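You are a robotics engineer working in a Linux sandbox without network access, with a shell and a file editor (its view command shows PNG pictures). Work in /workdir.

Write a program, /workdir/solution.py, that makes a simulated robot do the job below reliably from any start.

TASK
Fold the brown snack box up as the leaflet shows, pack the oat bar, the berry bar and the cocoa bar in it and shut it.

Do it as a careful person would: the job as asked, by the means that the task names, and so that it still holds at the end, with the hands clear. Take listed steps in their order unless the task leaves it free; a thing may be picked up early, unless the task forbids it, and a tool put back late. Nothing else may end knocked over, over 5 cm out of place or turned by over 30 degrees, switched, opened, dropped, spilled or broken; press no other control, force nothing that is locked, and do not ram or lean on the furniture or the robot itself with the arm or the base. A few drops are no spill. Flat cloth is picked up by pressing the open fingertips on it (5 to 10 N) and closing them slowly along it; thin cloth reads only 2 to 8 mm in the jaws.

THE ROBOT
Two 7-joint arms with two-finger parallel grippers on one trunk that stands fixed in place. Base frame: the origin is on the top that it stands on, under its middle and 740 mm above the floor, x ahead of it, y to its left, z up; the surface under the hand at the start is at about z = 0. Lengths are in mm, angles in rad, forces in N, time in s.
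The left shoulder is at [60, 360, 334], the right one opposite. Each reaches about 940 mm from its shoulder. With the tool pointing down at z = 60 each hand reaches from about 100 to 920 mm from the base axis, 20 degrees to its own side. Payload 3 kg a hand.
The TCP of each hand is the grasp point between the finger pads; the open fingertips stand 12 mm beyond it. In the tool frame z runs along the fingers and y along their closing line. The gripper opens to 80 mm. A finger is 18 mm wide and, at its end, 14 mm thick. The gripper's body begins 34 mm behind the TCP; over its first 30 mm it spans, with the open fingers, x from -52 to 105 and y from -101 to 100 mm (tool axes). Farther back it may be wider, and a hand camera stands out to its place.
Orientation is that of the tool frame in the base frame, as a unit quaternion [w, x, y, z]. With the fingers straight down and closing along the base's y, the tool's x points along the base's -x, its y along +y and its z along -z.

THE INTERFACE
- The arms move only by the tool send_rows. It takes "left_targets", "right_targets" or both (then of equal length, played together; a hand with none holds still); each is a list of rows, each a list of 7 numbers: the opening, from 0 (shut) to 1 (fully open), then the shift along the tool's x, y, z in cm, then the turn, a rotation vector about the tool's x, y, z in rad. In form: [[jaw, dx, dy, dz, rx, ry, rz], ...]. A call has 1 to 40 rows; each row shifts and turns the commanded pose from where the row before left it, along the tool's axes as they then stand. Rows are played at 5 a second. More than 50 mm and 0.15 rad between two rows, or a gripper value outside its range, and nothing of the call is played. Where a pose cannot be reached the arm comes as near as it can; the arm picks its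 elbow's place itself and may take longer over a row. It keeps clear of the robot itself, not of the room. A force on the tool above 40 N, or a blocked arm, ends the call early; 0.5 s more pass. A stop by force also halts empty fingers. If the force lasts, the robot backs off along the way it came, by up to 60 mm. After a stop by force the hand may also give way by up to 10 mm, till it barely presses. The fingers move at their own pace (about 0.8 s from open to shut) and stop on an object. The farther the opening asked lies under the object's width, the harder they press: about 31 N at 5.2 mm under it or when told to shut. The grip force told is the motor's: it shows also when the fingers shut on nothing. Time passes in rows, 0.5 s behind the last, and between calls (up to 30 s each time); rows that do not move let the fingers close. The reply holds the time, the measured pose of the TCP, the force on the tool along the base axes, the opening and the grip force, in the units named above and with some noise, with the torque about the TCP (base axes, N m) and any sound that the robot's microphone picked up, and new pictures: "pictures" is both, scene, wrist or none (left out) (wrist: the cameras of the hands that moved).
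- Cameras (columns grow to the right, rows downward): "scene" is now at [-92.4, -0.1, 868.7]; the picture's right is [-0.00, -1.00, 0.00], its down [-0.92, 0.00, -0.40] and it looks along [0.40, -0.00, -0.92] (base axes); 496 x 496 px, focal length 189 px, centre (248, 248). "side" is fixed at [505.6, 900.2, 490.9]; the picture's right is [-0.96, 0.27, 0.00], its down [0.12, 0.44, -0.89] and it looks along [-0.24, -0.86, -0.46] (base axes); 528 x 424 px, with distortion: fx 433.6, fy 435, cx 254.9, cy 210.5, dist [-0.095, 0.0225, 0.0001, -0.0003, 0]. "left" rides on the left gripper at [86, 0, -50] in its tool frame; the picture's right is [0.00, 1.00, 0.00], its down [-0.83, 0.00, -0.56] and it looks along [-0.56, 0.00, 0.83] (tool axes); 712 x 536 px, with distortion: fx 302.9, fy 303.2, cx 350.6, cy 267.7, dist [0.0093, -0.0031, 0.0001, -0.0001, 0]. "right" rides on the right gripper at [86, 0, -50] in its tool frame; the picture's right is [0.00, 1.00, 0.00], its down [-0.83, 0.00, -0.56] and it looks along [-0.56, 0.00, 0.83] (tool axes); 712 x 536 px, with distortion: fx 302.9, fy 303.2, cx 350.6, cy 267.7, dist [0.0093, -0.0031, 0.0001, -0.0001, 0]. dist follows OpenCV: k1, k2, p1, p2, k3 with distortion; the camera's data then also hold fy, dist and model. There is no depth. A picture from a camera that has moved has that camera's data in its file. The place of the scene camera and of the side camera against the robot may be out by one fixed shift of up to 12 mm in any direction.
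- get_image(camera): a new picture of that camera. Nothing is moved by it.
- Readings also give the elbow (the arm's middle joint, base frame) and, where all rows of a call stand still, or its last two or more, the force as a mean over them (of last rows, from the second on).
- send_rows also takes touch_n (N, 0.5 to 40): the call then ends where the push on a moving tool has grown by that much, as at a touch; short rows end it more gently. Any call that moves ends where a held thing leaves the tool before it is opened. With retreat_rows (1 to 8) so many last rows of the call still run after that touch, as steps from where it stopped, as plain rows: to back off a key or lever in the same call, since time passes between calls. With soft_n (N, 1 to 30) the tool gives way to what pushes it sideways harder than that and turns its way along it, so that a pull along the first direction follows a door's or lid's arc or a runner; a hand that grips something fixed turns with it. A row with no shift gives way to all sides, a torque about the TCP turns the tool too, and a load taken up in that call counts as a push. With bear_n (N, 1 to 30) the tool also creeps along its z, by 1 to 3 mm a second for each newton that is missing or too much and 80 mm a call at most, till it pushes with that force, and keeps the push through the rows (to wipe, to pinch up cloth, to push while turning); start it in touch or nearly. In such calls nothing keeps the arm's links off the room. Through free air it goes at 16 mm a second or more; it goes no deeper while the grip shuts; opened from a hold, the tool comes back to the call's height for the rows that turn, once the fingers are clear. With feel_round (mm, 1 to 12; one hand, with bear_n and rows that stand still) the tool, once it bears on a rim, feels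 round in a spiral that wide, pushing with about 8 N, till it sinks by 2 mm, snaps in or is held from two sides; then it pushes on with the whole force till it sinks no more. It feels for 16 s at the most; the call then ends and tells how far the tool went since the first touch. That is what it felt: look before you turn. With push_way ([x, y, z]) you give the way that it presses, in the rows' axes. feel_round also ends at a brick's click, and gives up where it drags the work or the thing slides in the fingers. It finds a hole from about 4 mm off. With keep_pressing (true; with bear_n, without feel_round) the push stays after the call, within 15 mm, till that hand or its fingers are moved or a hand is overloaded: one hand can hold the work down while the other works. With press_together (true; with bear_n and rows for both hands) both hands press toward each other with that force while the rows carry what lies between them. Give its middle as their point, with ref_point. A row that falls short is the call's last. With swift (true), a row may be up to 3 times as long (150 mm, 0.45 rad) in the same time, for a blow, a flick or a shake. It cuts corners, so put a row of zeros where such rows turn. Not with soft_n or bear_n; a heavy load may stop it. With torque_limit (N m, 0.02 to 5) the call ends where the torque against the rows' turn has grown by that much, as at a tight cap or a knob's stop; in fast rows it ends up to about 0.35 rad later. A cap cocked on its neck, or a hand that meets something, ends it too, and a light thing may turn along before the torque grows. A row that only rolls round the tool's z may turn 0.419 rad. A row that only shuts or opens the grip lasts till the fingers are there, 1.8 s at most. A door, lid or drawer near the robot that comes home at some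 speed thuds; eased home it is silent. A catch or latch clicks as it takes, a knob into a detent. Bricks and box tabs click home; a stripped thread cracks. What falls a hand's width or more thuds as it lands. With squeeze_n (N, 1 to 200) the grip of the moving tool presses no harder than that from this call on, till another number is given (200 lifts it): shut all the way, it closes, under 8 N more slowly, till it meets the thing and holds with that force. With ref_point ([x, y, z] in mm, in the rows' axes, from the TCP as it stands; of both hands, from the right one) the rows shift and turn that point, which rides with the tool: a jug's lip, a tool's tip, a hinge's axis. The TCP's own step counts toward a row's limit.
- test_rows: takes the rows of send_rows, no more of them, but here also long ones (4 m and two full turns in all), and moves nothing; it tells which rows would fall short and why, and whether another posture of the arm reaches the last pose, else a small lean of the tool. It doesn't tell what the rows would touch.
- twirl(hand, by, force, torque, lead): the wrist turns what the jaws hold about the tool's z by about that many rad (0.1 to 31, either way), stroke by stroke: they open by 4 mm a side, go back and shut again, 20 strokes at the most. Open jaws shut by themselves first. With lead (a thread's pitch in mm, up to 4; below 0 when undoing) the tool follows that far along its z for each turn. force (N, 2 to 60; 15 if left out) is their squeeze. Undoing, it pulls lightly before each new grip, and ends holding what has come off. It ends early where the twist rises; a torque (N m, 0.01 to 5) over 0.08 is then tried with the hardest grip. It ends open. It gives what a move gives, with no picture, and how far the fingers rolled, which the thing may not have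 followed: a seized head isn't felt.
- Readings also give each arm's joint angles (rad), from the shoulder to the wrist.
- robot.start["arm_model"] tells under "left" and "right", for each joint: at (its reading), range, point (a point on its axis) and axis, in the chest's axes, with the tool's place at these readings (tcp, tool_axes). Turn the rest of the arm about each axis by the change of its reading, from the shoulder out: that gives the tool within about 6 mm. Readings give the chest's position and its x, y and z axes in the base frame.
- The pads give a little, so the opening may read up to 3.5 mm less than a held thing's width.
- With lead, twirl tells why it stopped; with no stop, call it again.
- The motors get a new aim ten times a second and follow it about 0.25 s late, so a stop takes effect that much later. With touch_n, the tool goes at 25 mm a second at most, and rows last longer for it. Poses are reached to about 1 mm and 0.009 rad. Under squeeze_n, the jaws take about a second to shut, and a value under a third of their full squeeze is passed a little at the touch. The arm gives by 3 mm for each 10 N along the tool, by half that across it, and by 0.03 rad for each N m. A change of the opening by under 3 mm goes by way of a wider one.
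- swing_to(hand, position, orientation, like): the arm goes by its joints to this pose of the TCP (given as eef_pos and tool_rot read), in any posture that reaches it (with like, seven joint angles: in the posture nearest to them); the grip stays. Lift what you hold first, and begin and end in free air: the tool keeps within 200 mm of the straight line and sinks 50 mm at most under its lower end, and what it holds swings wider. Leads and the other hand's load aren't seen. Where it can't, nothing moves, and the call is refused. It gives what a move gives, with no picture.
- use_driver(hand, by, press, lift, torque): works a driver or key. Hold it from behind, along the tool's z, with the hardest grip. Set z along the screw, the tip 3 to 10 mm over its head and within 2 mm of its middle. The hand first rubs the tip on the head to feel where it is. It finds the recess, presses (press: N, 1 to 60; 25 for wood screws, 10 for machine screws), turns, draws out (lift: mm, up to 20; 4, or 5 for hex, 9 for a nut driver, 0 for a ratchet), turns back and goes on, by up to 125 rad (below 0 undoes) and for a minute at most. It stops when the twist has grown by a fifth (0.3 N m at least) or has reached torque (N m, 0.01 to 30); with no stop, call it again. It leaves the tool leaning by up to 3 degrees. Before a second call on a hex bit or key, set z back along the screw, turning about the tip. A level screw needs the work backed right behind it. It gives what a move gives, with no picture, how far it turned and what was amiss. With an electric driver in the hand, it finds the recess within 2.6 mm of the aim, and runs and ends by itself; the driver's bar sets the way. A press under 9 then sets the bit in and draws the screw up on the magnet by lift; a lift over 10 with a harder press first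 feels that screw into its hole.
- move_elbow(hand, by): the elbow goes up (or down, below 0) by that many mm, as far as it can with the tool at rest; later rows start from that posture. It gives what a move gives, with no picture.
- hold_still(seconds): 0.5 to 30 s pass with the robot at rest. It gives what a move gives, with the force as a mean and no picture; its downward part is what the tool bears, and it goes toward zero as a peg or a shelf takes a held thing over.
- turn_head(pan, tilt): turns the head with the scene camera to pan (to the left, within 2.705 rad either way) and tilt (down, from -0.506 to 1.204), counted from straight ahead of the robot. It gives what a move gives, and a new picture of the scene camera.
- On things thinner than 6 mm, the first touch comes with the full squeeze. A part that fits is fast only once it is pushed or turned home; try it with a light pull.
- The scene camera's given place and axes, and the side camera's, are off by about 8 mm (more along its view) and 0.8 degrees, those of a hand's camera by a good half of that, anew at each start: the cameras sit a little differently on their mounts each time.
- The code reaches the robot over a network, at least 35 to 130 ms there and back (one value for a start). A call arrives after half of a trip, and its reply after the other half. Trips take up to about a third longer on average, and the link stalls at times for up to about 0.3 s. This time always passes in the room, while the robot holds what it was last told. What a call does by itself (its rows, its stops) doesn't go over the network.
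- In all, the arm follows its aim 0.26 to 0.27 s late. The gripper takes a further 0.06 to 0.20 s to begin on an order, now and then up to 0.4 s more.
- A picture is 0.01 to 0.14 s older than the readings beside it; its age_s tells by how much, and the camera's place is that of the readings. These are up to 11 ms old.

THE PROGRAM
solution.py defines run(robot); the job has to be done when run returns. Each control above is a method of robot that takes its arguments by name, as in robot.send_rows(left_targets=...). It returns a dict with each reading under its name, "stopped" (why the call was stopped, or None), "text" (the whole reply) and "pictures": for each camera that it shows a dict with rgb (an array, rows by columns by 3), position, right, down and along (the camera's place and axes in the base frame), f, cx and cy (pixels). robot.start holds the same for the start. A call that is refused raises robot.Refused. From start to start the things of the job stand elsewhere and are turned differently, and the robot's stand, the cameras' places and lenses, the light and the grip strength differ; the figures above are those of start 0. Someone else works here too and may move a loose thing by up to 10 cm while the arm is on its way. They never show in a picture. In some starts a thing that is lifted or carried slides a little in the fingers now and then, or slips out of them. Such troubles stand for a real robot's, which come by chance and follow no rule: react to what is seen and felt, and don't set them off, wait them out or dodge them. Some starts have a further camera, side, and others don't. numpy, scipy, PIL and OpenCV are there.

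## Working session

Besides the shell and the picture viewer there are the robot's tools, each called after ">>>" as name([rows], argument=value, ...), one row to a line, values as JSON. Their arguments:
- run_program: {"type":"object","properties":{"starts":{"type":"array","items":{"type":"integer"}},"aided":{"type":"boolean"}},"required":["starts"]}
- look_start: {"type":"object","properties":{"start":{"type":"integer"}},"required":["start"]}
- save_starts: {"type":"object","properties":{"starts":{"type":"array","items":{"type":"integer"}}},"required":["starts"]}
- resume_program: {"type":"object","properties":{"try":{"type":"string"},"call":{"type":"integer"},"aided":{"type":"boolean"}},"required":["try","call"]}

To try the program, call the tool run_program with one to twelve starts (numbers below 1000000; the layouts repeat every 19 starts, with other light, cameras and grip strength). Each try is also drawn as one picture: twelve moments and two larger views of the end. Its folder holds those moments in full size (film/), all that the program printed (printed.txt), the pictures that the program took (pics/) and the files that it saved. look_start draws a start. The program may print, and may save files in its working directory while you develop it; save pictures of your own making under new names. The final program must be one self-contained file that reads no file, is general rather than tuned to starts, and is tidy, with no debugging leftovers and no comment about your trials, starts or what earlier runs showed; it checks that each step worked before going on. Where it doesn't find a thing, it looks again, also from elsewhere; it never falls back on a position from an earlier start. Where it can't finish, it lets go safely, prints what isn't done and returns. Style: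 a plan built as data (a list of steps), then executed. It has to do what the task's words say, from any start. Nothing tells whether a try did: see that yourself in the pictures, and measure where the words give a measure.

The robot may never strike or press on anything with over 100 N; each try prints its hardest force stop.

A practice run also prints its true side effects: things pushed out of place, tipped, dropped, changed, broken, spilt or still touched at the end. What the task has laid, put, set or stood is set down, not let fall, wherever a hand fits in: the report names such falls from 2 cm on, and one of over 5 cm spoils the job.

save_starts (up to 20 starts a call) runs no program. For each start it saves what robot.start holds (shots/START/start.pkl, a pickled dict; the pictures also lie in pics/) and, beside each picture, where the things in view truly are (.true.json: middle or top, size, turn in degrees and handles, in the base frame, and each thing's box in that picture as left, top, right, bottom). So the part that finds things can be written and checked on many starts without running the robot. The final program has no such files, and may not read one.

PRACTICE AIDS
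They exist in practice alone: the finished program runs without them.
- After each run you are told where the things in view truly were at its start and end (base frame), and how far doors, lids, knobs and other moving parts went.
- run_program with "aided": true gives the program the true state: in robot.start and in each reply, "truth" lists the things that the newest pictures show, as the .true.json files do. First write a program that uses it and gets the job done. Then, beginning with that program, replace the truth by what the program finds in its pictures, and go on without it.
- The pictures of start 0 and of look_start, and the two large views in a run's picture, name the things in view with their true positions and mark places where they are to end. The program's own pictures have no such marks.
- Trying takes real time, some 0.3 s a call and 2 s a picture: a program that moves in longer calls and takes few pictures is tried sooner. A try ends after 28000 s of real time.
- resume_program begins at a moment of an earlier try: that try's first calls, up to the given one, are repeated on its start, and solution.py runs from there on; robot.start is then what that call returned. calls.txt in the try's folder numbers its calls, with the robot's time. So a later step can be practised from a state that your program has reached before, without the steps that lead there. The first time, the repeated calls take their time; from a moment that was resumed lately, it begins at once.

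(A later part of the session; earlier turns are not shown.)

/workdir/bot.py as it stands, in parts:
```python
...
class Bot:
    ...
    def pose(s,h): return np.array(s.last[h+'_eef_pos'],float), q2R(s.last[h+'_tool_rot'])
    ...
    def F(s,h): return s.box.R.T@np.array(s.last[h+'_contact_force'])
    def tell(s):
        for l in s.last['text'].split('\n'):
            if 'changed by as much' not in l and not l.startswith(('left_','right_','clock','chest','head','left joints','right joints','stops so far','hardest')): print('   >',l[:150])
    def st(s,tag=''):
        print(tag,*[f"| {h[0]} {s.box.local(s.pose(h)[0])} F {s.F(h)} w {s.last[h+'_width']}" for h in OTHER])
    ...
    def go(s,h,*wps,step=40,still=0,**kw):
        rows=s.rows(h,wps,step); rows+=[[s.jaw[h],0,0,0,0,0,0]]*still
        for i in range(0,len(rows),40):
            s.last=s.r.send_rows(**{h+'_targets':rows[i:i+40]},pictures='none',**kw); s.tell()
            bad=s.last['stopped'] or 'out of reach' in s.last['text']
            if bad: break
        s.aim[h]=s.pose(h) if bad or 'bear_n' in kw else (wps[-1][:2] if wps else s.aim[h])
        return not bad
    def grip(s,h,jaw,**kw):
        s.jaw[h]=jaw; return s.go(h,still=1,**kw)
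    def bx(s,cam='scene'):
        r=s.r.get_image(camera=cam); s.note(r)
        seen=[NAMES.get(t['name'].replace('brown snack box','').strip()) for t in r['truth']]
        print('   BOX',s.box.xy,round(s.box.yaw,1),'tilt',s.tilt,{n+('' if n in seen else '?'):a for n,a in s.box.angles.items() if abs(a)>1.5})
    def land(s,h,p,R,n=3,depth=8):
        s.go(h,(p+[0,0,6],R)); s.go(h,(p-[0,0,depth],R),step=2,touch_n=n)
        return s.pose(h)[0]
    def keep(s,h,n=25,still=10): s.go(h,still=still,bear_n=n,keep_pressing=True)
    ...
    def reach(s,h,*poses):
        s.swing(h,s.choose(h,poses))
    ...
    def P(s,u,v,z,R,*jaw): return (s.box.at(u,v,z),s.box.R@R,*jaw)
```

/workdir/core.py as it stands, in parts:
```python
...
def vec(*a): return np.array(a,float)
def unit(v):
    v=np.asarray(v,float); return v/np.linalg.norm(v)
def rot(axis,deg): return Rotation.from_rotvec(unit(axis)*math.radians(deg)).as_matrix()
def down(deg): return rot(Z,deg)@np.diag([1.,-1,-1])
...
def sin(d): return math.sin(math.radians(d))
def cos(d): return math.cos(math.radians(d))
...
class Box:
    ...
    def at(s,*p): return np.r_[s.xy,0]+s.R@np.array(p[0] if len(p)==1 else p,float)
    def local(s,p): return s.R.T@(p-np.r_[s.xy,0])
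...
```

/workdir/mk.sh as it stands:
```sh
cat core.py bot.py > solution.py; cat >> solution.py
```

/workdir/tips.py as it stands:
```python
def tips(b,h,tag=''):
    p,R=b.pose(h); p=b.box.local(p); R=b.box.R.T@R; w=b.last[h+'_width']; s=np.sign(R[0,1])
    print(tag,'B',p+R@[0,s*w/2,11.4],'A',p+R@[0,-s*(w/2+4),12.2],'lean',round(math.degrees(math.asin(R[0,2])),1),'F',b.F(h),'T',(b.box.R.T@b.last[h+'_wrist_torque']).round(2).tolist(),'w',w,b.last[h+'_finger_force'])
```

>>> resume_program(try="runs/027_start11", call=5, aided=true)

```text
start 11: the program ran to its end; ended at 29 s after 18 calls; force stops 1, the hardest at 40 N; side effects: sb box left side is still touched; picture: runs/028_start11/film.png
truly, at the start (base frame, mm): brown snack box middle [141.0, 140.0, 2.0], turned 174.0 degrees; oat bar middle [505.0, 546.0, 10.0], turned 57.0 degrees; brown snack box inside top [141.0, 139.0, 3.0], turned 174.0 degrees; berry bar middle [324.0, 508.0, 10.0], turned -12.0 degrees; cocoa bar middle [488.0, -316.0, 10.0], turned -10.0 degrees; charging chart middle [761.0, 50.0, 133.0], turned 90.0 degrees; battery pack middle [500.0, 370.0, 13.0], turned -168.0 degrees; leaflet middle [478.0, 29.0, 133.0], turned -81.0 degrees; brown snack box left front ear middle [263.0, 245.0, 2.0], turned to -0.0 degrees (shut 90.0, open 0.0); brown snack box inner wall middle [159.0, 308.0, 2.0], turned to 0.0 degrees (shut 90.0, open 0.0); brown snack box wall top middle [157.0, 282.0, 2.0], turned to -0.0 degrees (shut 90.0, open 0.0)
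truly, at the end (base frame, mm): brown snack box middle [110.0, 145.0, 2.0], turned 178.0 degrees; oat bar middle [505.0, 546.0, 10.0], turned 57.0 degrees; brown snack box inside top [110.0, 143.0, 3.0], turned 178.0 degrees; berry bar middle [324.0, 508.0, 10.0], turned -12.0 degrees; cocoa bar middle [488.0, -316.0, 10.0], turned -10.0 degrees; brown snack box left side middle [220.0, 140.0, 1.0], turned to -0.1 degrees (shut 90.0, open 0.0); brown snack box left back ear middle [215.0, 26.0, 2.0], turned to 0.7 degrees (shut 90.0, open 0.0); brown snack box left front ear middle [224.0, 258.0, 2.0], turned to 0.2 degrees (shut 90.0, open 0.0); brown snack box back wall middle [105.0, 29.0, 2.0], turned to 0.0 degrees (shut 90.0, open 0.0); brown snack box front wall middle [114.0, 260.0, 2.0], turned to 0.1 degrees (shut 90.0, open 0.0); brown snack box wall top middle [115.0, 287.0, 2.0], turned to 0.0 degrees (shut 90.0, open 0.0); brown snack box inner wall middle [116.0, 313.0, 2.0], turned to 0.0 degrees (shut 90.0, open 0.0); brown snack box left lid wing middle [201.0, -87.0, 2.0], turned to 0.0 degrees (shut 90.0, open 0.0); brown snack box right side middle [0.0, 149.0, 2.0], turned to 0.1 degrees (shut 90.0, open 0.0); brown snack box lid middle [101.0, -81.0, 2.0], turned to -0.0 degrees (shut 90.0, open 0.0); brown snack box right back ear middle [-4.0, 34.0, 2.0], turned to 0.1 degrees (shut 90.0, open 0.0)
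truly, parts that move: brown snack box left front ear turns from 90 (shut) to 0 (open) degrees: -0 at the start, -0 to 0.2 on the way, 0.2 at the end; brown snack box inner wall turns from 90 (shut) to 0 (open) degrees: 0 at the start, 0 to 0 on the way, 0 at the end; brown snack box wall top turns from 90 (shut) to 0 (open) degrees: -0 at the start, -0 to -0 on the way, 0 at the end; brown snack box front wall turns from 90 (shut) to 0 (open) degrees: -0 at the start, -0 to 0.1 on the way, 0.1 at the end; brown snack box left side turns from 90 (shut) to 0 (open) degrees: 0 at the start, -0.1 to 0.1 on the way, -0.1 at the end; brown snack box left back ear turns from 90 (shut) to 0 (open) degrees: 0 at the start, 0 to 0.7 on the way, 0.7 at the end; brown snack box back wall turns from 90 (shut) to 0 (open) degrees: -0 at the start, -0 to -0 on the way, 0 at the end; brown snack box right side turns from 90 (shut) to 0 (open) degrees: 0 at the start, 0 to 0.1 on the way, 0.1 at the end
   BOX [141.  140.2] -6.3 tilt 0 {}
 B [139.6   1.    2. ] A [55.7  1.1  4. ] lean -1.9 F [ 0.6  0.2 -0.3] T [-0.01, -0.03, 0.02] w 80.0 0.0
 B [139.5   0.7   1.8] A [55.6  0.8  3.5] lean -1.7 F [ 0.2 -6.3 17.5] T [-0.21, -0.19, -0.02] w 80.0 0.0
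   > stopped in row 1 (right hand): the force on the tool passed its limit at 40 N (the readings are from after the stop); the commanded pose is now the me
 B [135.    0.6   1.9] A [60.   0.8  3.7] lean -2.0 F [-0.4 -1.7  1.5] T [-0.05, 0.02, 0.01] w 71.0 0.1
 B [100.4   1.2   4.4] A [96.4  1.2  3.7] lean -1.6 F [1.4 0.7 3.6] T [0.01, -0.01, 0.03] w 0.0 0.6
 B [100.4   1.2   4.4] A [96.4  1.2  3.7] lean -1.6 F [0.9 0.9 3.7] T [-0.01, -0.0, -0.02] w 0.0 0.8
 B [100.4   1.2   4.4] A [96.4  1.2  3.7] lean -1.6 F [1.8 0.5 3.2] T [-0.06, -0.03, 0.02] w 0.0 0.7
   BOX [109.4 140.5] -2.6 tilt 0 {}
 B [131.4   0.7   3.9] A [127.4   0.8   3.1] lean 0.5 F [-0.5 -6.7 18.7] T [-0.26, 0.04, -0.06] w 0.0 0.5
 B [131.4   1.3   3.8] A [127.4   1.3   2.9] lean 2.4 F [-0.8 -5.5 18.5] T [-0.23, 0.06, -0.01] w 0.0 0.2
 B [131.3   1.3   3.8] A [127.4   1.4   2.7] lean 4.3 F [-0.4 -5.7 18. ] T [-0.19, 0.14, 0.01] w 0.0 0.0
 B [131.1   1.8   4.3] A [127.2   1.9   3. ] lean 7.3 F [-0.1 -4.8 17.4] T [-0.14, 0.14, -0.01] w 0.0 0.0
 B [131.    1.5   4.6] A [127.2   1.5   3.1] lean 10.1 F [-0.2 -4.8 17.7] T [-0.09, 0.21, 0.06] w 0.0 0.0
 B [130.8   1.7   5.4] A [127.2   1.8   3.6] lean 15.0 F [ 0.6 -1.7 17.1] T [-0.04, 0.21, 0.0] w 0.0 0.1
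 B [130.5   1.9   6.4] A [127.    2.    4.3] lean 20.1 F [-0.4 -2.7 18.5] T [-0.08, 0.17, -0.02] w 0.0 0.2
 B [129.6   1.9   7.1] A [126.3   2.    4.7] lean 25.2 F [ 0.5 -1.9 22.3] T [-0.06, 0.11, -0.01] w 0.0 0.1
   BOX [109.7 144.6] -2.1 tilt 0 {}
```

```bash
cd /workdir && sh mk.sh <<'E'
def run(robot):
    b=Bot(robot); h='right'; b.grip(h,0)
    goal=vec(200,-10)
    for lean,n,step in ((25,7,4),(-25,7,4),(25,12,4),(10,7,8),(10,12,8)):
        b.bx(h); xy0=b.box.xy.copy(); d=unit(np.r_[goal-xy0,0])
        R=rot(np.cross(d,Z),lean)@down(math.degrees(math.atan2(d[1],d[0]))+90)
        if R[0,0]<0: R=R@rot(Z,180)
        R=R@rot(Y,3)
        p=b.box.at(30,-30,3)-R@vec(0,0,12.2)+[0,0,9*abs(sin(lean))]
        b.go(h,(b.aim[h][0]*[1,1,0]+[0,0,50],b.aim[h][1]),(p+[0,0,30],R))
        p0=b.land(h,p,R); way=[float(x) for x in R.T@-Z]
        b.go(h,still=5,bear_n=n,push_way=way); p0=b.pose(h)[0]
        b.go(h,(b.aim[h][0]+d*36,R),step=step,bear_n=n,push_way=way); p1=b.pose(h)[0]; F=b.F(h)
        b.go(h,(p1+[0,0,30],R)); b.bx(h)
        print('lean',lean,'N',n,'hand',p1-p0,'card',b.box.xy-xy0,'F',F)
E
```

```text
(no output)
```

>>> resume_program(try="runs/027_start11", call=5, aided=true)

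```text
start 11: the program ran to its end; ended at 54 s after 41 calls; force stops 0; side effects: none; picture: runs/029_start11/film.png
truly, at the start (base frame, mm): brown snack box middle [141.0, 140.0, 2.0], turned 174.0 degrees; oat bar middle [505.0, 546.0, 10.0], turned 57.0 degrees; brown snack box inside top [141.0, 139.0, 3.0], turned 174.0 degrees; berry bar middle [324.0, 508.0, 10.0], turned -12.0 degrees; cocoa bar middle [488.0, -316.0, 10.0], turned -10.0 degrees; charging chart middle [761.0, 50.0, 133.0], turned 90.0 degrees; battery pack middle [500.0, 370.0, 13.0], turned -168.0 degrees; leaflet middle [478.0, 29.0, 133.0], turned -81.0 degrees; brown snack box left front ear middle [263.0, 245.0, 2.0], turned to -0.0 degrees (shut 90.0, open 0.0); brown snack box inner wall middle [159.0, 308.0, 2.0], turned to 0.0 degrees (shut 90.0, open 0.0); brown snack box wall top middle [157.0, 282.0, 2.0], turned to -0.0 degrees (shut 90.0, open 0.0)
truly, at the end (base frame, mm): brown snack box middle [195.0, 4.0, 2.0], turned 169.0 degrees; oat bar middle [505.0, 546.0, 10.0], turned 57.0 degrees; brown snack box inside top [195.0, 2.0, 3.0], turned 169.0 degrees; berry bar middle [324.0, 508.0, 10.0], turned -12.0 degrees; cocoa bar middle [488.0, -316.0, 10.0], turned -10.0 degrees; brown snack box left side middle [304.0, -17.0, 2.0], turned to 0.2 degrees (shut 90.0, open 0.0); brown snack box back wall middle [174.0, -109.0, 2.0], turned to -0.0 degrees (shut 90.0, open 0.0); brown snack box left back ear middle [282.0, -129.0, 2.0], turned to 0.2 degrees (shut 90.0, open 0.0); brown snack box right side middle [87.0, 25.0, 2.0], turned to 0.1 degrees (shut 90.0, open 0.0); brown snack box front wall middle [217.0, 117.0, 2.0], turned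 to 0.2 degrees (shut 90.0, open 0.0); brown snack box right back ear middle [66.0, -88.0, 2.0], turned to 0.1 degrees (shut 90.0, open 0.0); brown snack box left front ear middle [325.0, 99.0, 2.0], turned to -0.0 degrees (shut 90.0, open 0.0); brown snack box wall top middle [222.0, 144.0, 2.0], turned to 0.0 degrees (shut 90.0, open 0.0); brown snack box lid middle [153.0, -217.0, 2.0], turned to 0.0 degrees (shut 90.0, open 0.0); brown snack box left lid wing middle [251.0, -239.0, 2.0], turned to 0.0 degrees (shut 90.0, open 0.0); brown snack box inner wall middle [227.0, 170.0, 2.0], turned to -0.0 degrees (shut 90.0, open 0.0)
truly, parts that move: brown snack box left front ear turns from 90 (shut) to 0 (open) degrees: -0 at the start, -0 to -0 on the way, -0 at the end; brown snack box inner wall turns from 90 (shut) to 0 (open) degrees: 0 at the start, 0 to 0 on the way, -0 at the end; brown snack box wall top turns from 90 (shut) to 0 (open) degrees: -0 at the start, -0 to -0 on the way, 0 at the end; brown snack box front wall turns from 90 (shut) to 0 (open) degrees: -0 at the start, -0 to 0.2 on the way, 0.2 at the end; brown snack box left side turns from 90 (shut) to 0 (open) degrees: 0 at the start, 0 to 0.2 on the way, 0.2 at the end; brown snack box left back ear turns from 90 (shut) to 0 (open) degrees: 0 at the start, 0 to 0.2 on the way, 0.2 at the end; brown snack box back wall turns from 90 (shut) to 0 (open) degrees: -0 at the start, -0 to -0 on the way, -0 at the end; brown snack box right side turns from 90 (shut) to 0 (open) degrees: 0 at the start, 0 to 0.1 on the way, 0.1 at the end
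   BOX [141.  140.2] -6.3 tilt 0 {}
   BOX [153.5 113.4] -7.2 tilt 0 {}
lean 25 N 7 hand [ 13.1 -32.1  -0.1] card [ 12.5 -26.8] F [-3.3  2.6  7.4]
   BOX [153.5 113.4] -7.2 tilt 0 {}
   BOX [165.   87.3] -8.3 tilt 0 {}
lean -25 N 7 hand [ 12.2 -31.9   0.2] card [ 11.5 -26.1] F [-1.2  1.7  6.1]
   BOX [165.   87.3] -8.3 tilt 0 {}
   BOX [175.3  60.2] -8.9 tilt 0 {}
lean 25 N 12 hand [ 11.1 -29.4   0.1] card [ 10.3 -27.1] F [-2.4  4.3 11.4]
   BOX [175.3  60.2] -8.9 tilt 0 {}
   BOX [185.6  31.9] -9.9 tilt 0 {}
lean 10 N 7 hand [ 11.  -32.8  -0.4] card [ 10.3 -28.3] F [-1.5  2.6  6.8]
   BOX [185.6  31.9] -9.9 tilt 0 {}
   BOX [195.    4.1] -10.7 tilt 0 {}
lean 10 N 12 hand [ 10.5 -31.1  -0.1] card [  9.4 -27.8] F [-3.1  2.7 12.6]
```

```bash
cd /workdir && cat tips.py - <<'E' | sh mk.sh
def run(robot):
    b=Bot(robot); h='right'; g='left'; b.bx(h)
    b.grip(h,1)
    Rl=rot(Y,2.7)@rot(X,3)@down(-90)
    off=Rl@vec(0,-40,11.4)
    B=lambda u,z,v=-60: b.P(*(vec(u,v,z)-off),Rl)
    b.reach(h,B(142,40),B(142,2),B(65,40))
    Rh=rot(X,-6)@down(90)
    b.reach(g,b.P(5,58,60,Rh),b.P(5,58,16,Rh))
    b.land(g,*b.P(5,58,16,Rh)); b.keep(g,25); b.bx(h); b.st()
    b.land(h,*B(141,1.6)); tips(b,h)
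    z=b.box.local(b.pose(h)[0]+b.pose(h)[1]@vec(0,-40,11.4))[2]-0.5
    b.go(h,B(141,z),still=1); tips(b,h)
    b.go(h,B(130,z),step=1,touch_n=5); tips(b,h); b.st()
    b.bx(h)
E
```

```text
(no output)
```

>>> resume_program(try="runs/029_start11", call=41, aided=true)

```text
start 11: the program ran to its end; ended at 66 s after 13 calls; force stops 0; side effects: sb box is still touched; picture: runs/030_start11/film.png
truly, at the start (base frame, mm): brown snack box middle [141.0, 140.0, 2.0], turned 174.0 degrees; oat bar middle [505.0, 546.0, 10.0], turned 57.0 degrees; brown snack box inside top [141.0, 139.0, 3.0], turned 174.0 degrees; berry bar middle [324.0, 508.0, 10.0], turned -12.0 degrees; cocoa bar middle [488.0, -316.0, 10.0], turned -10.0 degrees; charging chart middle [761.0, 50.0, 133.0], turned 90.0 degrees; battery pack middle [500.0, 370.0, 13.0], turned -168.0 degrees; leaflet middle [478.0, 29.0, 133.0], turned -81.0 degrees; brown snack box left front ear middle [263.0, 245.0, 2.0], turned to -0.0 degrees (shut 90.0, open 0.0); brown snack box inner wall middle [159.0, 308.0, 2.0], turned to 0.0 degrees (shut 90.0, open 0.0); brown snack box wall top middle [157.0, 282.0, 2.0], turned to -0.0 degrees (shut 90.0, open 0.0)
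truly, at the end (base frame, mm): brown snack box middle [188.0, 54.0, 2.0], turned 170.0 degrees; oat bar middle [505.0, 546.0, 10.0], turned 57.0 degrees; brown snack box inside top [187.0, 53.0, 3.0], turned 170.0 degrees; berry bar middle [324.0, 508.0, 10.0], turned -12.0 degrees; cocoa bar middle [488.0, -316.0, 10.0], turned -10.0 degrees; brown snack box left back ear middle [276.0, -78.0, 2.0], turned to 0.3 degrees (shut 90.0, open 0.0); brown snack box left side middle [296.0, 35.0, 2.0], turned to 0.3 degrees (shut 90.0, open 0.0); brown snack box front wall middle [208.0, 168.0, 2.0], turned to 0.1 degrees (shut 90.0, open 0.0); brown snack box wall top middle [213.0, 194.0, 2.0], turned to 0.0 degrees (shut 90.0, open 0.0); brown snack box back wall middle [167.0, -59.0, 2.0], turned to 0.0 degrees (shut 90.0, open 0.0); brown snack box right side middle [79.0, 74.0, 2.0], turned to 0.4 degrees (shut 90.0, open 0.0); brown snack box left front ear middle [317.0, 151.0, 2.0], turned to -0.0 degrees (shut 90.0, open 0.0); brown snack box inner wall middle [217.0, 220.0, 2.0], turned to 0.0 degrees (shut 90.0, open 0.0); brown snack box right front ear middle [100.0, 189.0, 2.0], turned to -0.0 degrees (shut 90.0, open 0.0); brown snack box left lid wing middle [246.0, -188.0, 2.0], turned to 0.1 degrees (shut 90.0, open 0.0); brown snack box right back ear middle [59.0, -39.0, 2.0], turned to 0.3 degrees (shut 90.0, open 0.0)
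truly, parts that move: brown snack box left front ear turns from 90 (shut) to 0 (open) degrees: -0 at the start, -0 to -0 on the way, -0 at the end; brown snack box inner wall turns from 90 (shut) to 0 (open) degrees: 0 at the start, 0 to 0 on the way, 0 at the end; brown snack box wall top turns from 90 (shut) to 0 (open) degrees: -0 at the start, -0 to -0 on the way, 0 at the end; brown snack box front wall turns from 90 (shut) to 0 (open) degrees: -0 at the start, -0 to 0.1 on the way, 0.1 at the end; brown snack box left side turns from 90 (shut) to 0 (open) degrees: 0 at the start, 0 to 0.3 on the way, 0.3 at the end; brown snack box left back ear turns from 90 (shut) to 0 (open) degrees: 0 at the start, 0 to 0.3 on the way, 0.3 at the end; brown snack box back wall turns from 90 (shut) to 0 (open) degrees: -0 at the start, -0 to -0 on the way, 0 at the end; brown snack box right side turns from 90 (shut) to 0 (open) degrees: 0 at the start, 0 to 0.4 on the way, 0.4 at the end
   BOX [186.4  30.5] -9.7 tilt 0 {}
   posture right [0.94, 0.22, 0.06, 2.76, 0.36, 0.14, -0.75] {'mast': 38, 'self': 160, 'other': 238, 'easel': 999, 'table': 43, 'box': 43, 'joint': 40}
   posture left [0.44, 0.12, 0.5, 3.01, -0.36, -0.05, -0.45] {'mast': 78, 'self': 85, 'other': 48, 'easel': 999, 'table': 48, 'box': 45, 'joint': 5}
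   BOX [187.7  54.5] -10.1 tilt 0 {}
 | l [ 8.3 33.6 15.8] F [-0.7  4.3 26.2] w 79.7 | r [105.7 -83.7  53.4] F [-0.   0.6 -0.2] w 79.9
 B [141.5 -60.5   2.1] A [ 57.6 -60.4   4.7] lean -2.4 F [-0.5 -0.9  0.9] T [0.0, -0.02, -0.01] w 79.9 0.0
 B [140.9 -59.1   2.2] A [ 57.1 -59.    5.6] lean -2.9 F [-1.4 -0.5  1.8] T [-0.01, -0.08, -0.04] w 79.8 0.0
 B [139.9 -59.    2. ] A [ 56.  -59.1   5.1] lean -2.6 F [-1.6  1.3  2.5] T [0.0, -0.12, 0.09] w 79.9 0.1
 | l [ 8.3 33.6 15.8] F [-1.3  4.5 25.4] w 79.7 | r [100.5 -59.7  15.2] F [-1.6  1.3  2.5] w 79.9
   BOX [187.8  54.5] -10.1 tilt 0 {}
```

```bash
cd /workdir && tail -n 7 runs/029_start11/calls.txt | cut -c1-100; tail -n 14 runs/030_start11/calls.txt | cut -c1-100
```

```text
40 47.8 s send_rows
41 48.6 s send_rows
42 49.8 s send_rows
43 51.4 s send_rows
44 53.0 s send_rows
45 53.8 s send_rows
46 53.8 s get_image
41 48.8 s send_rows
42 48.8 s get_image
43 50.5 s send_rows
44 53.1 s swing_to
45 55.7 s swing_to
46 56.8 s send_rows
47 58.4 s send_rows
48 61.0 s send_rows
49 61.1 s get_image
50 62.1 s send_rows
51 63.7 s send_rows
52 64.7 s send_rows
53 66.0 s send_rows
54 66.1 s get_image
```

```bash
cd /workdir && cat tips.py - <<'E' | sh mk.sh
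def run(robot):
    b=Bot(robot); h='right'; g='left'; b.bx(h)
    b.grip(h,1)
    Rl=rot(Y,2.7)@rot(X,3)@down(-90)
    off=Rl@vec(0,-40,11.4)
    B=lambda u,z,v=-60: b.P(*(vec(u,v,z)-off),Rl)
    b.reach(h,B(142,40),B(142,2),B(65,40))
    Rh=rot(X,-4)@down(90)
    b.reach(g,b.P(5,58,60,Rh),b.P(5,58,16,Rh))
    b.land(g,*b.P(5,58,16,Rh)); b.keep(g,25); b.bx(h); b.st()
    b.land(h,*B(139,1.6)); tips(b,h)
    z=b.box.local(b.pose(h)[0]+b.pose(h)[1]@vec(0,-40,11.4))[2]-0.5
    u=135
    for k in range(6):
        b.go(h,B(u,z),step=2,still=2); tips(b,h)
        if b.F(h)[0]>6: break
        u-=0.7
    r=u-86.3
    b.go(h,*[B(86.3+r*cos(a),z+r*sin(a)) for a in range(5,71,8)]); tips(b,h); b.st(); b.bx(h)
    b.go(h,B(140,45)); b.bx(h)
E
```

```text
(no output)
```

>>> resume_program(try="runs/029_start11", call=46, aided=true)

```text
start 11: the program ran to its end; ended at 82 s after 21 calls; force stops 0; side effects: sb box is still touched; picture: runs/031_start11/film.png
truly, at the start (base frame, mm): brown snack box middle [141.0, 140.0, 2.0], turned 174.0 degrees; oat bar middle [505.0, 546.0, 10.0], turned 57.0 degrees; brown snack box inside top [141.0, 139.0, 3.0], turned 174.0 degrees; berry bar middle [324.0, 508.0, 10.0], turned -12.0 degrees; cocoa bar middle [488.0, -316.0, 10.0], turned -10.0 degrees; charging chart middle [761.0, 50.0, 133.0], turned 90.0 degrees; battery pack middle [500.0, 370.0, 13.0], turned -168.0 degrees; leaflet middle [478.0, 29.0, 133.0], turned -81.0 degrees; brown snack box left front ear middle [263.0, 245.0, 2.0], turned to -0.0 degrees (shut 90.0, open 0.0); brown snack box inner wall middle [159.0, 308.0, 2.0], turned to 0.0 degrees (shut 90.0, open 0.0); brown snack box wall top middle [157.0, 282.0, 2.0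], turned to -0.0 degrees (shut 90.0, open 0.0)
truly, at the end (base frame, mm): brown snack box middle [197.0, 0.0, 2.0], turned 169.0 degrees; oat bar middle [505.0, 546.0, 10.0], turned 57.0 degrees; brown snack box inside top [197.0, -1.0, 3.0], turned 169.0 degrees; berry bar middle [324.0, 508.0, 10.0], turned -12.0 degrees; cocoa bar middle [488.0, -316.0, 10.0], turned -10.0 degrees; brown snack box front wall middle [220.0, 113.0, 2.0], turned to 0.0 degrees (shut 90.0, open 0.0); brown snack box left back ear middle [283.0, -133.0, 2.0], turned to 0.2 degrees (shut 90.0, open 0.0); brown snack box left side middle [305.0, -21.0, 2.0], turned to 0.0 degrees (shut 90.0, open 0.0); brown snack box wall top middle [225.0, 140.0, 2.0], turned to 0.0 degrees (shut 90.0, open 0.0); brown snack box inner wall middle [230.0, 166.0, 2.0], turned to 0.0 degrees (shut 90.0, open 0.0); brown snack box left front ear middle [328.0, 94.0, 2.0], turned to 0.0 degrees (shut 90.0, open 0.0); brown snack box back wall middle [175.0, -113.0, 2.0], turned to 0.0 degrees (shut 90.0, open 0.0); brown snack box right side middle [89.0, 22.0, 2.0], turned to 0.3 degrees (shut 90.0, open 0.0); brown snack box right front ear middle [112.0, 137.0, 2.0], turned to 0.1 degrees (shut 90.0, open 0.0); brown snack box left lid wing middle [251.0, -243.0, 2.0], turned to 0.1 degrees (shut 90.0, open 0.0); brown snack box lid middle [154.0, -221.0, 2.0], turned to -0.0 degrees (shut 90.0, open 0.0)
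truly, parts that move: brown snack box left front ear turns from 90 (shut) to 0 (open) degrees: -0 at the start, -0 to -0 on the way, 0 at the end; brown snack box inner wall turns from 90 (shut) to 0 (open) degrees: 0 at the start, 0 to 0 on the way, 0 at the end; brown snack box wall top turns from 90 (shut) to 0 (open) degrees: -0 at the start, -0 to -0 on the way, 0 at the end; brown snack box left side turns from 90 (shut) to 0 (open) degrees: 0.2 at the start, 0 to 0.2 on the way, 0 at the end; brown snack box back wall turns from 90 (shut) to 0 (open) degrees: -0 at the start, -0 to 0.1 on the way, 0 at the end; brown snack box left back ear turns from 90 (shut) to 0 (open) degrees: 0.2 at the start, 0.2 to 0.3 on the way, 0.2 at the end; brown snack box right side turns from 90 (shut) to 0 (open) degrees: 0.3 at the start, 0.3 to 0.3 on the way, 0.3 at the end; brown snack box front wall turns from 90 (shut) to 0 (open) degrees: 0.1 at the start, 0 to 0.1 on the way, 0 at the end
   BOX [197.4   1.2] -11.0 tilt 0 {}
   posture right [1.45, 0.22, -0.4, 2.77, 0.85, 0.2, -1.15] {'mast': 56, 'self': 146, 'other': 216, 'easel': 999, 'table': 43, 'box': 43, 'joint': 38}
   posture left [0.73, 0.14, 0.33, 2.92, -0.0, 0.04, -0.7] {'mast': 64, 'self': 125, 'other': 9, 'easel': 999, 'table': 48, 'box': 45, 'joint': 24}
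   BOX [197.5   0.9] -11.0 tilt 0 {}
 | l [ 4.9 58.  15.4] F [-4.   5.5 22.7] w 79.7 | r [102.7 -60.2  53. ] F [-0.2 -0.4  0.1] w 79.8
 B [138.6 -59.4   2.2] A [ 54.8 -59.4   5.3] lean -2.6 F [-0.5 -0.2  0.6] T [-0.04, -0.06, 0.02] w 79.8 0.2
 B [135.6 -60.    2. ] A [ 51.7 -60.    4.8] lean -2.5 F [2.2 0.4 2.7] T [-0.05, -0.17, -0.02] w 79.9 0.5
 B [135.6 -60.    2. ] A [ 51.8 -60.1   4.7] lean -2.4 F [ 2.5 -0.5  2.7] T [-0.02, -0.19, 0.0] w 79.9 0.6
 B [133.5 -60.5   2.2] A [ 49.5 -60.6   5.3] lean -2.6 F [-0.2  1.1  1.8] T [-0.01, -0.03, -0.03] w 80.0 0.0
 B [133.4 -60.4   2.1] A [ 49.5 -60.    4.9] lean -2.5 F [-0.3 -1.1  2.9] T [-0.07, -0.19, -0.07] w 80.0 0.1
 B [133.2 -60.4   2.1] A [ 49.3 -60.2   5.1] lean -2.5 F [ 2.8 -1.7  0.2] T [-0.03, -0.12, -0.02] w 80.0 0.6
 B [133.2 -60.4   2.1] A [ 49.3 -60.2   5.1] lean -2.5 F [ 3.  -2.2  1.5] T [-0.01, -0.08, -0.04] w 80.0 0.3
 B [102.4 -60.2  42.5] A [ 18.5 -60.2  45.7] lean -2.7 F [ 0.5 -0.2 -0.2] T [-0.02, 0.02, 0.01] w 79.9 0.0
 | l [ 5.2 57.5 15.4] F [-3.8  3.3 25.1] w 79.7 | r [ 63.  -60.8  55.8] F [ 0.5 -0.2 -0.2] w 79.9
   BOX [197.2   0.3] -11.2 tilt 0 {}
   BOX [197.2   0.3] -11.2 tilt 0 {}
```

```bash
cd /workdir && tail -n 21 runs/031_start11/calls.txt | cut -c1-40 | tr '\n' ';' ; cat tips.py - <<'E' | sh mk.sh
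def run(robot):
    b=Bot(robot); h='right'; g='left'; b.bx(h); b.room.easel=None
    Rl=rot(Y,2.7)@rot(X,3)@down(-90)
    off=Rl@vec(0,-40,11.4)
    B=lambda u,z,v=-60: b.P(*(vec(u,v,z)-off),Rl)
    now=lambda: b.box.local(b.pose(h)[0]+b.pose(h)[1]@vec(0,-40,11.4))
    b.land(h,*B(139,1.6)); tips(b,h)
    z=now()[2]-0.5
    way=[float(x) for x in Rl.T@-X]
    b.go(h,B(135,z),step=2,still=8,bear_n=9,push_way=way); tips(b,h)
    u,_,z=now(); r=u-86.3; b.aim[h]=B(u,z)
    b.go(h,*[B(86.3+r*cos(a),z+r*sin(a)) for a in range(4,61,4)],bear_n=9,push_way=way); tips(b,h); b.st(); b.bx(h)
    b.go(h,B(140,45)); b.bx(h)
E
```

```text
47 54.2 s get_image;48 55.8 s send_rows;49 57.6 s swing_to;50 60.6 s swing_to;51 63.3 s swing_to;52 64.1 s send_rows;53 65.7 s send_rows;54 68.3 s send_rows;55 68.4 s get_image;56 69.7 s send_rows;57 71.2 s send_rows;58 72.6 s send_rows;59 73.8 s send_rows;60 75.0 s send_rows;61 76.2 s send_rows;62 77.4 s send_rows;63 78.6 s send_rows;64 81.0 s send_rows;65 81.1 s get_image;66 82.0 s send_rows;67 82.0 s get_image;
```

>>> resume_program(try="runs/031_start11", call=54, aided=true)

```text
start 11: the program ran to its end; ended at 79 s after 8 calls; force stops 0; side effects: sb box is still touched; picture: runs/032_start11/film.png
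truly, at the start (base frame, mm): brown snack box middle [141.0, 140.0, 2.0], turned 174.0 degrees; oat bar middle [505.0, 546.0, 10.0], turned 57.0 degrees; brown snack box inside top [141.0, 139.0, 3.0], turned 174.0 degrees; berry bar middle [324.0, 508.0, 10.0], turned -12.0 degrees; cocoa bar middle [488.0, -316.0, 10.0], turned -10.0 degrees; charging chart middle [761.0, 50.0, 133.0], turned 90.0 degrees; battery pack middle [500.0, 370.0, 13.0], turned -168.0 degrees; leaflet middle [478.0, 29.0, 133.0], turned -81.0 degrees; brown snack box left front ear middle [263.0, 245.0, 2.0], turned to -0.0 degrees (shut 90.0, open 0.0); brown snack box inner wall middle [159.0, 308.0, 2.0], turned to 0.0 degrees (shut 90.0, open 0.0); brown snack box wall top middle [157.0, 282.0, 2.0], turned to -0.0 degrees (shut 90.0, open 0.0)
truly, at the end (base frame, mm): brown snack box middle [196.0, 1.0, 2.0], turned 168.0 degrees; oat bar middle [505.0, 546.0, 10.0], turned 57.0 degrees; brown snack box inside top [196.0, -1.0, 3.0], turned 168.0 degrees; berry bar middle [324.0, 508.0, 10.0], turned -12.0 degrees; cocoa bar middle [488.0, -316.0, 10.0], turned -10.0 degrees; brown snack box front wall middle [219.0, 114.0, 2.0], turned to 0.0 degrees (shut 90.0, open 0.0); brown snack box left back ear middle [281.0, -134.0, 2.0], turned to 0.2 degrees (shut 90.0, open 0.0); brown snack box left side middle [304.0, -21.0, 2.0], turned to 0.7 degrees (shut 90.0, open 0.0); brown snack box wall top middle [224.0, 140.0, 2.0], turned to 0.0 degrees (shut 90.0, open 0.0); brown snack box inner wall middle [230.0, 166.0, 2.0], turned to 0.0 degrees (shut 90.0, open 0.0); brown snack box left front ear middle [327.0, 94.0, 2.0], turned to 0.0 degrees (shut 90.0, open 0.0);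 brown snack box back wall middle [173.0, -112.0, 2.0], turned to 0.0 degrees (shut 90.0, open 0.0); brown snack box right side middle [88.0, 23.0, 2.0], turned to 0.3 degrees (shut 90.0, open 0.0); brown snack box right front ear middle [112.0, 138.0, 2.0], turned to 0.1 degrees (shut 90.0, open 0.0); brown snack box left lid wing middle [249.0, -243.0, 2.0], turned to 0.1 degrees (shut 90.0, open 0.0); brown snack box lid middle [151.0, -220.0, 2.0], turned to -0.0 degrees (shut 90.0, open 0.0)
truly, parts that move: brown snack box left front ear turns from 90 (shut) to 0 (open) degrees: -0 at the start, -0 to -0 on the way, 0 at the end; brown snack box inner wall turns from 90 (shut) to 0 (open) degrees: 0 at the start, 0 to 0 on the way, 0 at the end; brown snack box wall top turns from 90 (shut) to 0 (open) degrees: -0 at the start, -0 to -0 on the way, 0 at the end; brown snack box left side turns from 90 (shut) to 0 (open) degrees: 0.2 at the start, 0.2 to 0.7 on the way, 0.7 at the end; brown snack box back wall turns from 90 (shut) to 0 (open) degrees: 0 at the start, 0 to 0 on the way, 0 at the end; brown snack box left back ear turns from 90 (shut) to 0 (open) degrees: 0.3 at the start, 0.2 to 0.3 on the way, 0.2 at the end; brown snack box right side turns from 90 (shut) to 0 (open) degrees: 0.3 at the start, 0.3 to 0.3 on the way, 0.3 at the end; brown snack box front wall turns from 90 (shut) to 0 (open) degrees: 0 at the start, 0 to 0 on the way, 0 at the end
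   BOX [197.4   0.9] -11.0 tilt 0 {}
 B [139.1 -60.2   2. ] A [ 55.2 -60.3   5.2] lean -2.7 F [-0.1 -0.3  0. ] T [0.01, -0.03, -0.03] w 79.9 0.0
 B [131.3 -61.3   2.4] A [ 47.4 -60.7   5.2] lean -2.4 F [ 8.7 -2.8 -1.1] T [-0.02, -0.11, -0.12] w 80.0 0.9
 B [ 77.7 -60.2  41. ] A [ -6.2 -60.   44. ] lean -2.6 F [-0.3  0.6 -0.5] T [-0.01, 0.02, 0.0] w 79.9 0.0
 | l [ 4.6 57.5 15.3] F [-3.7  2.7 25.5] w 79.7 | r [ 38.3 -60.8  54.2] F [-0.3  0.6 -0.5] w 79.9
   BOX [196.   1.] -11.5 tilt 0 {}
   BOX [196.   1.] -11.5 tilt 0 {}
```

```bash
cd /workdir && sed -i "s/if 'changed by as much' not in l and not l.startswith/if not l.startswith/; s/print('   >',l\[:150\])/print('   >',l[:110])/" bot.py && sh mk.sh <<'E'
def run(robot):
    b=Bot(robot); h='right'; g='left'; b.bx(h); b.grip(h,0)
    Rl=rot(Y,-1.5)@rot(X,4)@down(0)
    off=Rl@vec(-8.7,0,12.2)
    B=lambda u,z,v=-25: b.P(*(vec(u,v,z)-off),Rl)
    now=lambda: b.box.local(b.pose(h)[0]+b.pose(h)[1]@vec(-8.7,0,12.2))
    b.reach(h,B(142,40),B(142,2),B(86,48))
    Rh=rot(X,-2)@down(180)
    b.reach(g,b.P(-35,25,60,Rh),b.P(-35,25,16,Rh))
    b.land(g,*b.P(-35,25,16,Rh)); b.keep(g,25); b.bx(h); b.st()
    b.land(h,*B(139,0.5)); print(now(),b.F(h))
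    z=now()[2]-1
    way=[float(x) for x in Rl.T@-X]
    b.go(h,B(135,z),step=2,still=7,bear_n=16,push_way=way); print(now(),b.F(h))
    u,_,z=now(); b.aim[h]=B(u-2.4,z)
    r=u-86.3
    arc=lambda a: B(86.3+(r-2.4)*cos(a),z+(r-4.8)*sin(a))
    b.go(h,*[arc(a) for a in range(7,78,7)]); print(now(),b.F(h)); b.st(); b.bx(h)
    b.go(h,B(140,55)); b.bx(h)
E
```

```text
(no output)
```

>>> resume_program(try="runs/029_start11", call=46, aided=true)

```text
start 11: the program ran to its end; ended at 83 s after 19 calls; force stops 0; side effects: sb box is still touched; picture: runs/033_start11/film.png
truly, at the start (base frame, mm): brown snack box middle [141.0, 140.0, 2.0], turned 174.0 degrees; oat bar middle [505.0, 546.0, 10.0], turned 57.0 degrees; brown snack box inside top [141.0, 139.0, 3.0], turned 174.0 degrees; berry bar middle [324.0, 508.0, 10.0], turned -12.0 degrees; cocoa bar middle [488.0, -316.0, 10.0], turned -10.0 degrees; charging chart middle [761.0, 50.0, 133.0], turned 90.0 degrees; battery pack middle [500.0, 370.0, 13.0], turned -168.0 degrees; leaflet middle [478.0, 29.0, 133.0], turned -81.0 degrees; brown snack box left front ear middle [263.0, 245.0, 2.0], turned to -0.0 degrees (shut 90.0, open 0.0); brown snack box inner wall middle [159.0, 308.0, 2.0], turned to 0.0 degrees (shut 90.0, open 0.0); brown snack box wall top middle [157.0, 282.0, 2.0], turned to -0.0 degrees (shut 90.0, open 0.0)
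truly, at the end (base frame, mm): brown snack box middle [197.0, 1.0, 2.0], turned 169.0 degrees; oat bar middle [505.0, 546.0, 10.0], turned 57.0 degrees; brown snack box inside top [197.0, -1.0, 3.0], turned 169.0 degrees; berry bar middle [324.0, 508.0, 10.0], turned -12.0 degrees; cocoa bar middle [488.0, -316.0, 10.0], turned -10.0 degrees; brown snack box left side middle [305.0, -21.0, 2.0], turned to -0.0 degrees (shut 90.0, open 0.0); brown snack box right side middle [89.0, 22.0, 2.0], turned to 0.3 degrees (shut 90.0, open 0.0); brown snack box front wall middle [219.0, 114.0, 2.0], turned to 0.0 degrees (shut 90.0, open 0.0); brown snack box left back ear middle [282.0, -133.0, 2.0], turned to 0.3 degrees (shut 90.0, open 0.0); brown snack box right front ear middle [112.0, 137.0, 2.0], turned to 0.1 degrees (shut 90.0, open 0.0); brown snack box wall top middle [225.0, 140.0, 2.0], turned to 0.0 degrees (shut 90.0, open 0.0); brown snack box back wall middle [174.0, -112.0, 2.0], turned to 0.0 degrees (shut 90.0, open 0.0); brown snack box inner wall middle [230.0, 166.0, 2.0], turned to 0.0 degrees (shut 90.0, open 0.0); leaflet middle [478.0, 29.0, 133.0], turned -81.0 degrees; brown snack box right back ear middle [67.0, -90.0, 2.0], turned to 0.2 degrees (shut 90.0, open 0.0); brown snack box left front ear middle [328.0, 95.0, 2.0], turned to 0.1 degrees (shut 90.0, open 0.0)
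truly, parts that move: brown snack box left front ear turns from 90 (shut) to 0 (open) degrees: -0 at the start, -0 to 0.1 on the way, 0.1 at the end; brown snack box inner wall turns from 90 (shut) to 0 (open) degrees: 0 at the start, 0 to 0 on the way, 0 at the end; brown snack box wall top turns from 90 (shut) to 0 (open) degrees: -0 at the start, -0 to -0 on the way, 0 at the end; brown snack box left side turns from 90 (shut) to 0 (open) degrees: 0.2 at the start, -0 to 0.2 on the way, -0 at the end; brown snack box back wall turns from 90 (shut) to 0 (open) degrees: 0 at the start, 0 to 0 on the way, 0 at the end; brown snack box left back ear turns from 90 (shut) to 0 (open) degrees: 0.3 at the start, 0.3 to 0.3 on the way, 0.3 at the end; brown snack box right side turns from 90 (shut) to 0 (open) degrees: 0.3 at the start, 0.3 to 0.3 on the way, 0.3 at the end; brown snack box front wall turns from 90 (shut) to 0 (open) degrees: 0 at the start, 0 to 0 on the way, 0 at the end
   BOX [197.4   1.2] -11.0 tilt 0 {}
   posture right [0.79, 0.27, 0.04, 2.69, 0.03, 0.1, -2.15] {'mast': 137, 'self': 175, 'other': 273, 'easel': 999, 'table': 41, 'box': 40, 'joint': 51}
   posture left [1.19, 0.13, 0.07, 2.89, 0.08, 0.09, 0.99] {'mast': 12, 'self': 141, 'other': 28, 'easel': 999, 'table': 45, 'box': 42, 'joint': 29}
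   swing off [-0.07, 0.0, 0.08, -0.0, 0.0, 0.0, 0.0]
   > stopped in row 5 (left hand): the force on the tool changed by as much as was asked; the commanded pose now li
   BOX [197.6   1. ] -10.9 tilt 0 {}
 | l [-35.4  25.2  15.2] F [-1.9  3.4 23.5] w 79.7 | r [150.1 -25.3  52.2] F [ 0.3 -0.1 -0.5] w 0.1
   > stopped in row 4 (right hand): the force on the tool changed by as much as was asked; the commanded pose now l
[138.9 -25.4   3.1] [-1.4  0.  -0.3]
[110.7 -23.8   3.6] [ 3.3 -0.1  2.7]
[ 92.8 -25.   21. ] [0.5 0.9 0.8]
 | l [-35.7  25.1  15.2] F [-2.5  3.9 23.8] w 79.7 | r [101.2 -25.8  33.4] F [0.5 0.9 0.8] w 0.1
   BOX [197.   1.] -11.2 tilt 0 {}
   BOX [197.   1.] -11.2 tilt 0 {}
```

```bash
cd /workdir && tail -n 19 runs/033_start11/calls.txt | cut -c1-40 | tr '\n' ';' ; sh mk.sh <<'E'
def run(robot):
    b=Bot(robot); h='right'; g='left'; b.bx(h)
    b.tell=lambda: print('   >',[l for l in b.last['text'].split('\n') if not l.startswith(('left_','right_','clock','chest','head'))])
    Rl=rot(Y,-1.5)@rot(X,4)@down(0)
    off=Rl@vec(-8.7,0,12.2)
    B=lambda u,z,v=-25: b.P(*(vec(u,v,z)-off),Rl)
    now=lambda: b.box.local(b.pose(h)[0]+b.pose(h)[1]@vec(-8.7,0,12.2))
    b.go(h,B(139,10)); b.go(h,B(139,-5),step=2,touch_n=3); print(now(),b.F(h))
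    b.go(h,still=5,bear_n=4); print(now(),b.F(h))
    b.go(h,still=3); print(now(),b.F(h))
    way=[float(x) for x in Rl.T@-X]
    b.go(h,still=10,bear_n=16,push_way=way); print(now(),b.F(h))
    u,_,z=now(); b.aim[h]=B(u-2.4,z-1)
    r=u-86.3
    arc=lambda a: B(86.3+(r-2.4)*cos(a),z+(r-4.8)*sin(a))
    b.go(h,*[arc(a) for a in range(7,78,7)]); print(now(),b.F(h)); b.st(); b.bx(h)
    b.go(h,B(140,55)); b.bx(h)
E
```

```text
47 54.2 s get_image;48 55.0 s send_rows;49 57.1 s swing_to;50 62.5 s swing_to;51 64.0 s swing_to;52 66.7 s swing_to;53 68.2 s swing_to;54 69.3 s swing_to;55 70.1 s send_rows;56 71.8 s send_rows;57 74.4 s send_rows;58 74.4 s get_image;59 75.3 s send_rows;60 76.6 s send_rows;61 79.2 s send_rows;62 82.0 s send_rows;63 82.0 s get_image;64 83.1 s send_rows;65 83.1 s get_image;
```

>>> resume_program(try="runs/033_start11", call=57, aided=true)

```text
start 11: the program ran to its end; ended at 86 s after 10 calls; force stops 0; side effects: sb box is still touched; picture: runs/034_start11/film.png
truly, at the start (base frame, mm): brown snack box middle [141.0, 140.0, 2.0], turned 174.0 degrees; oat bar middle [505.0, 546.0, 10.0], turned 57.0 degrees; brown snack box inside top [141.0, 139.0, 3.0], turned 174.0 degrees; berry bar middle [324.0, 508.0, 10.0], turned -12.0 degrees; cocoa bar middle [488.0, -316.0, 10.0], turned -10.0 degrees; charging chart middle [761.0, 50.0, 133.0], turned 90.0 degrees; battery pack middle [500.0, 370.0, 13.0], turned -168.0 degrees; leaflet middle [478.0, 29.0, 133.0], turned -81.0 degrees; brown snack box left front ear middle [263.0, 245.0, 2.0], turned to -0.0 degrees (shut 90.0, open 0.0); brown snack box inner wall middle [159.0, 308.0, 2.0], turned to 0.0 degrees (shut 90.0, open 0.0); brown snack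 box wall top middle [157.0, 282.0, 2.0], turned to -0.0 degrees (shut 90.0, open 0.0)
truly, at the end (base frame, mm): brown snack box middle [194.0, 1.0, 2.0], turned 168.0 degrees; oat bar middle [505.0, 546.0, 10.0], turned 57.0 degrees; brown snack box inside top [194.0, -1.0, 3.0], turned 168.0 degrees; berry bar middle [324.0, 508.0, 10.0], turned -12.0 degrees; cocoa bar middle [488.0, -316.0, 10.0], turned -10.0 degrees; brown snack box left side middle [301.0, -23.0, 6.0], turned to 11.0 degrees (shut 90.0, open 0.0); brown snack box right side middle [86.0, 24.0, 2.0], turned to 0.3 degrees (shut 90.0, open 0.0); brown snack box front wall middle [219.0, 114.0, 2.0], turned to 0.0 degrees (shut 90.0, open 0.0); brown snack box left back ear middle [276.0, -134.0, 6.0], turned to 0.2 degrees (shut 90.0, open 0.0); brown snack box right front ear middle [111.0, 139.0, 2.0], turned to 0.1 degrees (shut 90.0, open 0.0); brown snack box wall top middle [224.0, 140.0, 2.0], turned to 0.0 degrees (shut 90.0, open 0.0); brown snack box back wall middle [169.0, -112.0, 2.0], turned to 0.0 degrees (shut 90.0, open 0.0); brown snack box inner wall middle [230.0, 166.0, 2.0], turned to 0.0 degrees (shut 90.0, open 0.0); brown snack box right back ear middle [62.0, -88.0, 2.0], turned to 0.2 degrees (shut 90.0, open 0.0); brown snack box left front ear middle [326.0, 92.0, 6.0], turned to -0.0 degrees (shut 90.0, open 0.0); leaflet middle [479.0, 29.0, 133.0], turned -81.0 degrees
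truly, parts that move: brown snack box left front ear turns from 90 (shut) to 0 (open) degrees: -0 at the start, -0 to -0 on the way, -0 at the end; brown snack box inner wall turns from 90 (shut) to 0 (open) degrees: 0 at the start, 0 to 0 on the way, 0 at the end; brown snack box wall top turns from 90 (shut) to 0 (open) degrees: -0 at the start, -0 to -0 on the way, 0 at the end; brown snack box left side turns from 90 (shut) to 0 (open) degrees: 0.2 at the start, 0.2 to 11 on the way, 11 at the end; brown snack box back wall turns from 90 (shut) to 0 (open) degrees: 0 at the start, 0 to 0 on the way, 0 at the end; brown snack box left back ear turns from 90 (shut) to 0 (open) degrees: 0.3 at the start, 0.2 to 0.3 on the way, 0.2 at the end; brown snack box right side turns from 90 (shut) to 0 (open) degrees: 0.3 at the start, 0.3 to 0.3 on the way, 0.3 at the end; brown snack box front wall turns from 90 (shut) to 0 (open) degrees: 0 at the start, 0 to 0 on the way, 0 at the end
   BOX [197.6   1.2] -11.0 tilt 0 {}
   > ["right joints allow a turn about the tool's z of: [0.698, -2.443]"]
   > ["right joints allow a turn about the tool's z of: [0.698, -2.443]", "stopped in row 5 (right hand): the force on the tool changed by as much as was asked; the commanded pose now lies on the row's line, as far along as the tool got"]
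[139.1 -25.2   3.4] [-0.   0.2  0. ]
   > ["right joints allow a turn about the tool's z of: [0.698, -2.443]"]
[139.3 -24.8   1.1] [-2.2 -1.2  1.5]
   > ["right joints allow a turn about the tool's z of: [0.698, -2.443]"]
[139.2 -24.7   1.1] [-1.7 -1.   1.2]
   > ["right joints allow a turn about the tool's z of: [0.524, -2.443]"]
[131.8 -25.9   1.1] [16.  -3.9  1.8]
   > ["right joints allow a turn about the tool's z of: [0.698, -2.443]"]
[ 92.5 -25.   40.8] [0.  0.  0.2]
 | l [-37.2  24.8  15.3] F [-7.2  2.9 24.3] w 79.7 | r [100.9 -25.8  53.2] F [0.  0.  0.2] w 0.0
   BOX [193.6   0.6] -12.3 tilt 0 {'side+': 11.0}
   > ["right joints allow a turn about the tool's z of: [1.745, -2.443]"]
   BOX [193.6   0.6] -12.3 tilt 0 {'side+': 11.0}
```

```bash
cd /workdir && sed -i "s/if not l.startswith(('left_','right_',/if not l.startswith(('left_','right_','left joints','right joints',/; s/print('   >',l\[:110\])/print('   >',l[:90])/" bot.py && tail -n 1 runs/034_start11/calls.txt; sh mk.sh <<'E'
def run(robot):
    b=Bot(robot); h='right'; g='left'; b.bx(h)
    Rl=rot(Y,-1.5)@rot(X,4)@down(0)
    off=Rl@vec(-8.7,0,12.2)
    B=lambda u,z,v=-25: b.P(*(vec(u,v,z)-off),Rl)
    now=lambda: b.box.local(b.pose(h)[0]+b.pose(h)[1]@vec(-8.7,0,12.2))
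    way=[float(x) for x in Rl.T@-X]
    b.go(h,B(139,2.5)); b.go(h,still=6,bear_n=8,push_way=way); print(now(),b.F(h))
    u,_,z=now(); b.aim[h]=B(u,z); a0=b.box.angles['side+']; r=49
    arc=lambda a: B(u+r*(cos(a)-cos(a0)),z+r*(sin(a)-sin(a0)))
    b.go(h,*[arc(a) for a in np.arange(a0+5,58,5)],bear_n=8,push_way=way); print(now(),b.F(h)); b.bx(h)
    for w in ((100,36),(88,38),(77,38),(67,36),(65,35)):
        b.go(h,B(*w),step=4); print(now(),b.F(h)); b.bx(h)
    b.go(h,B(100,40),step=8); b.bx(h); b.st()
E
```

```text
67 86.3 s get_image
```

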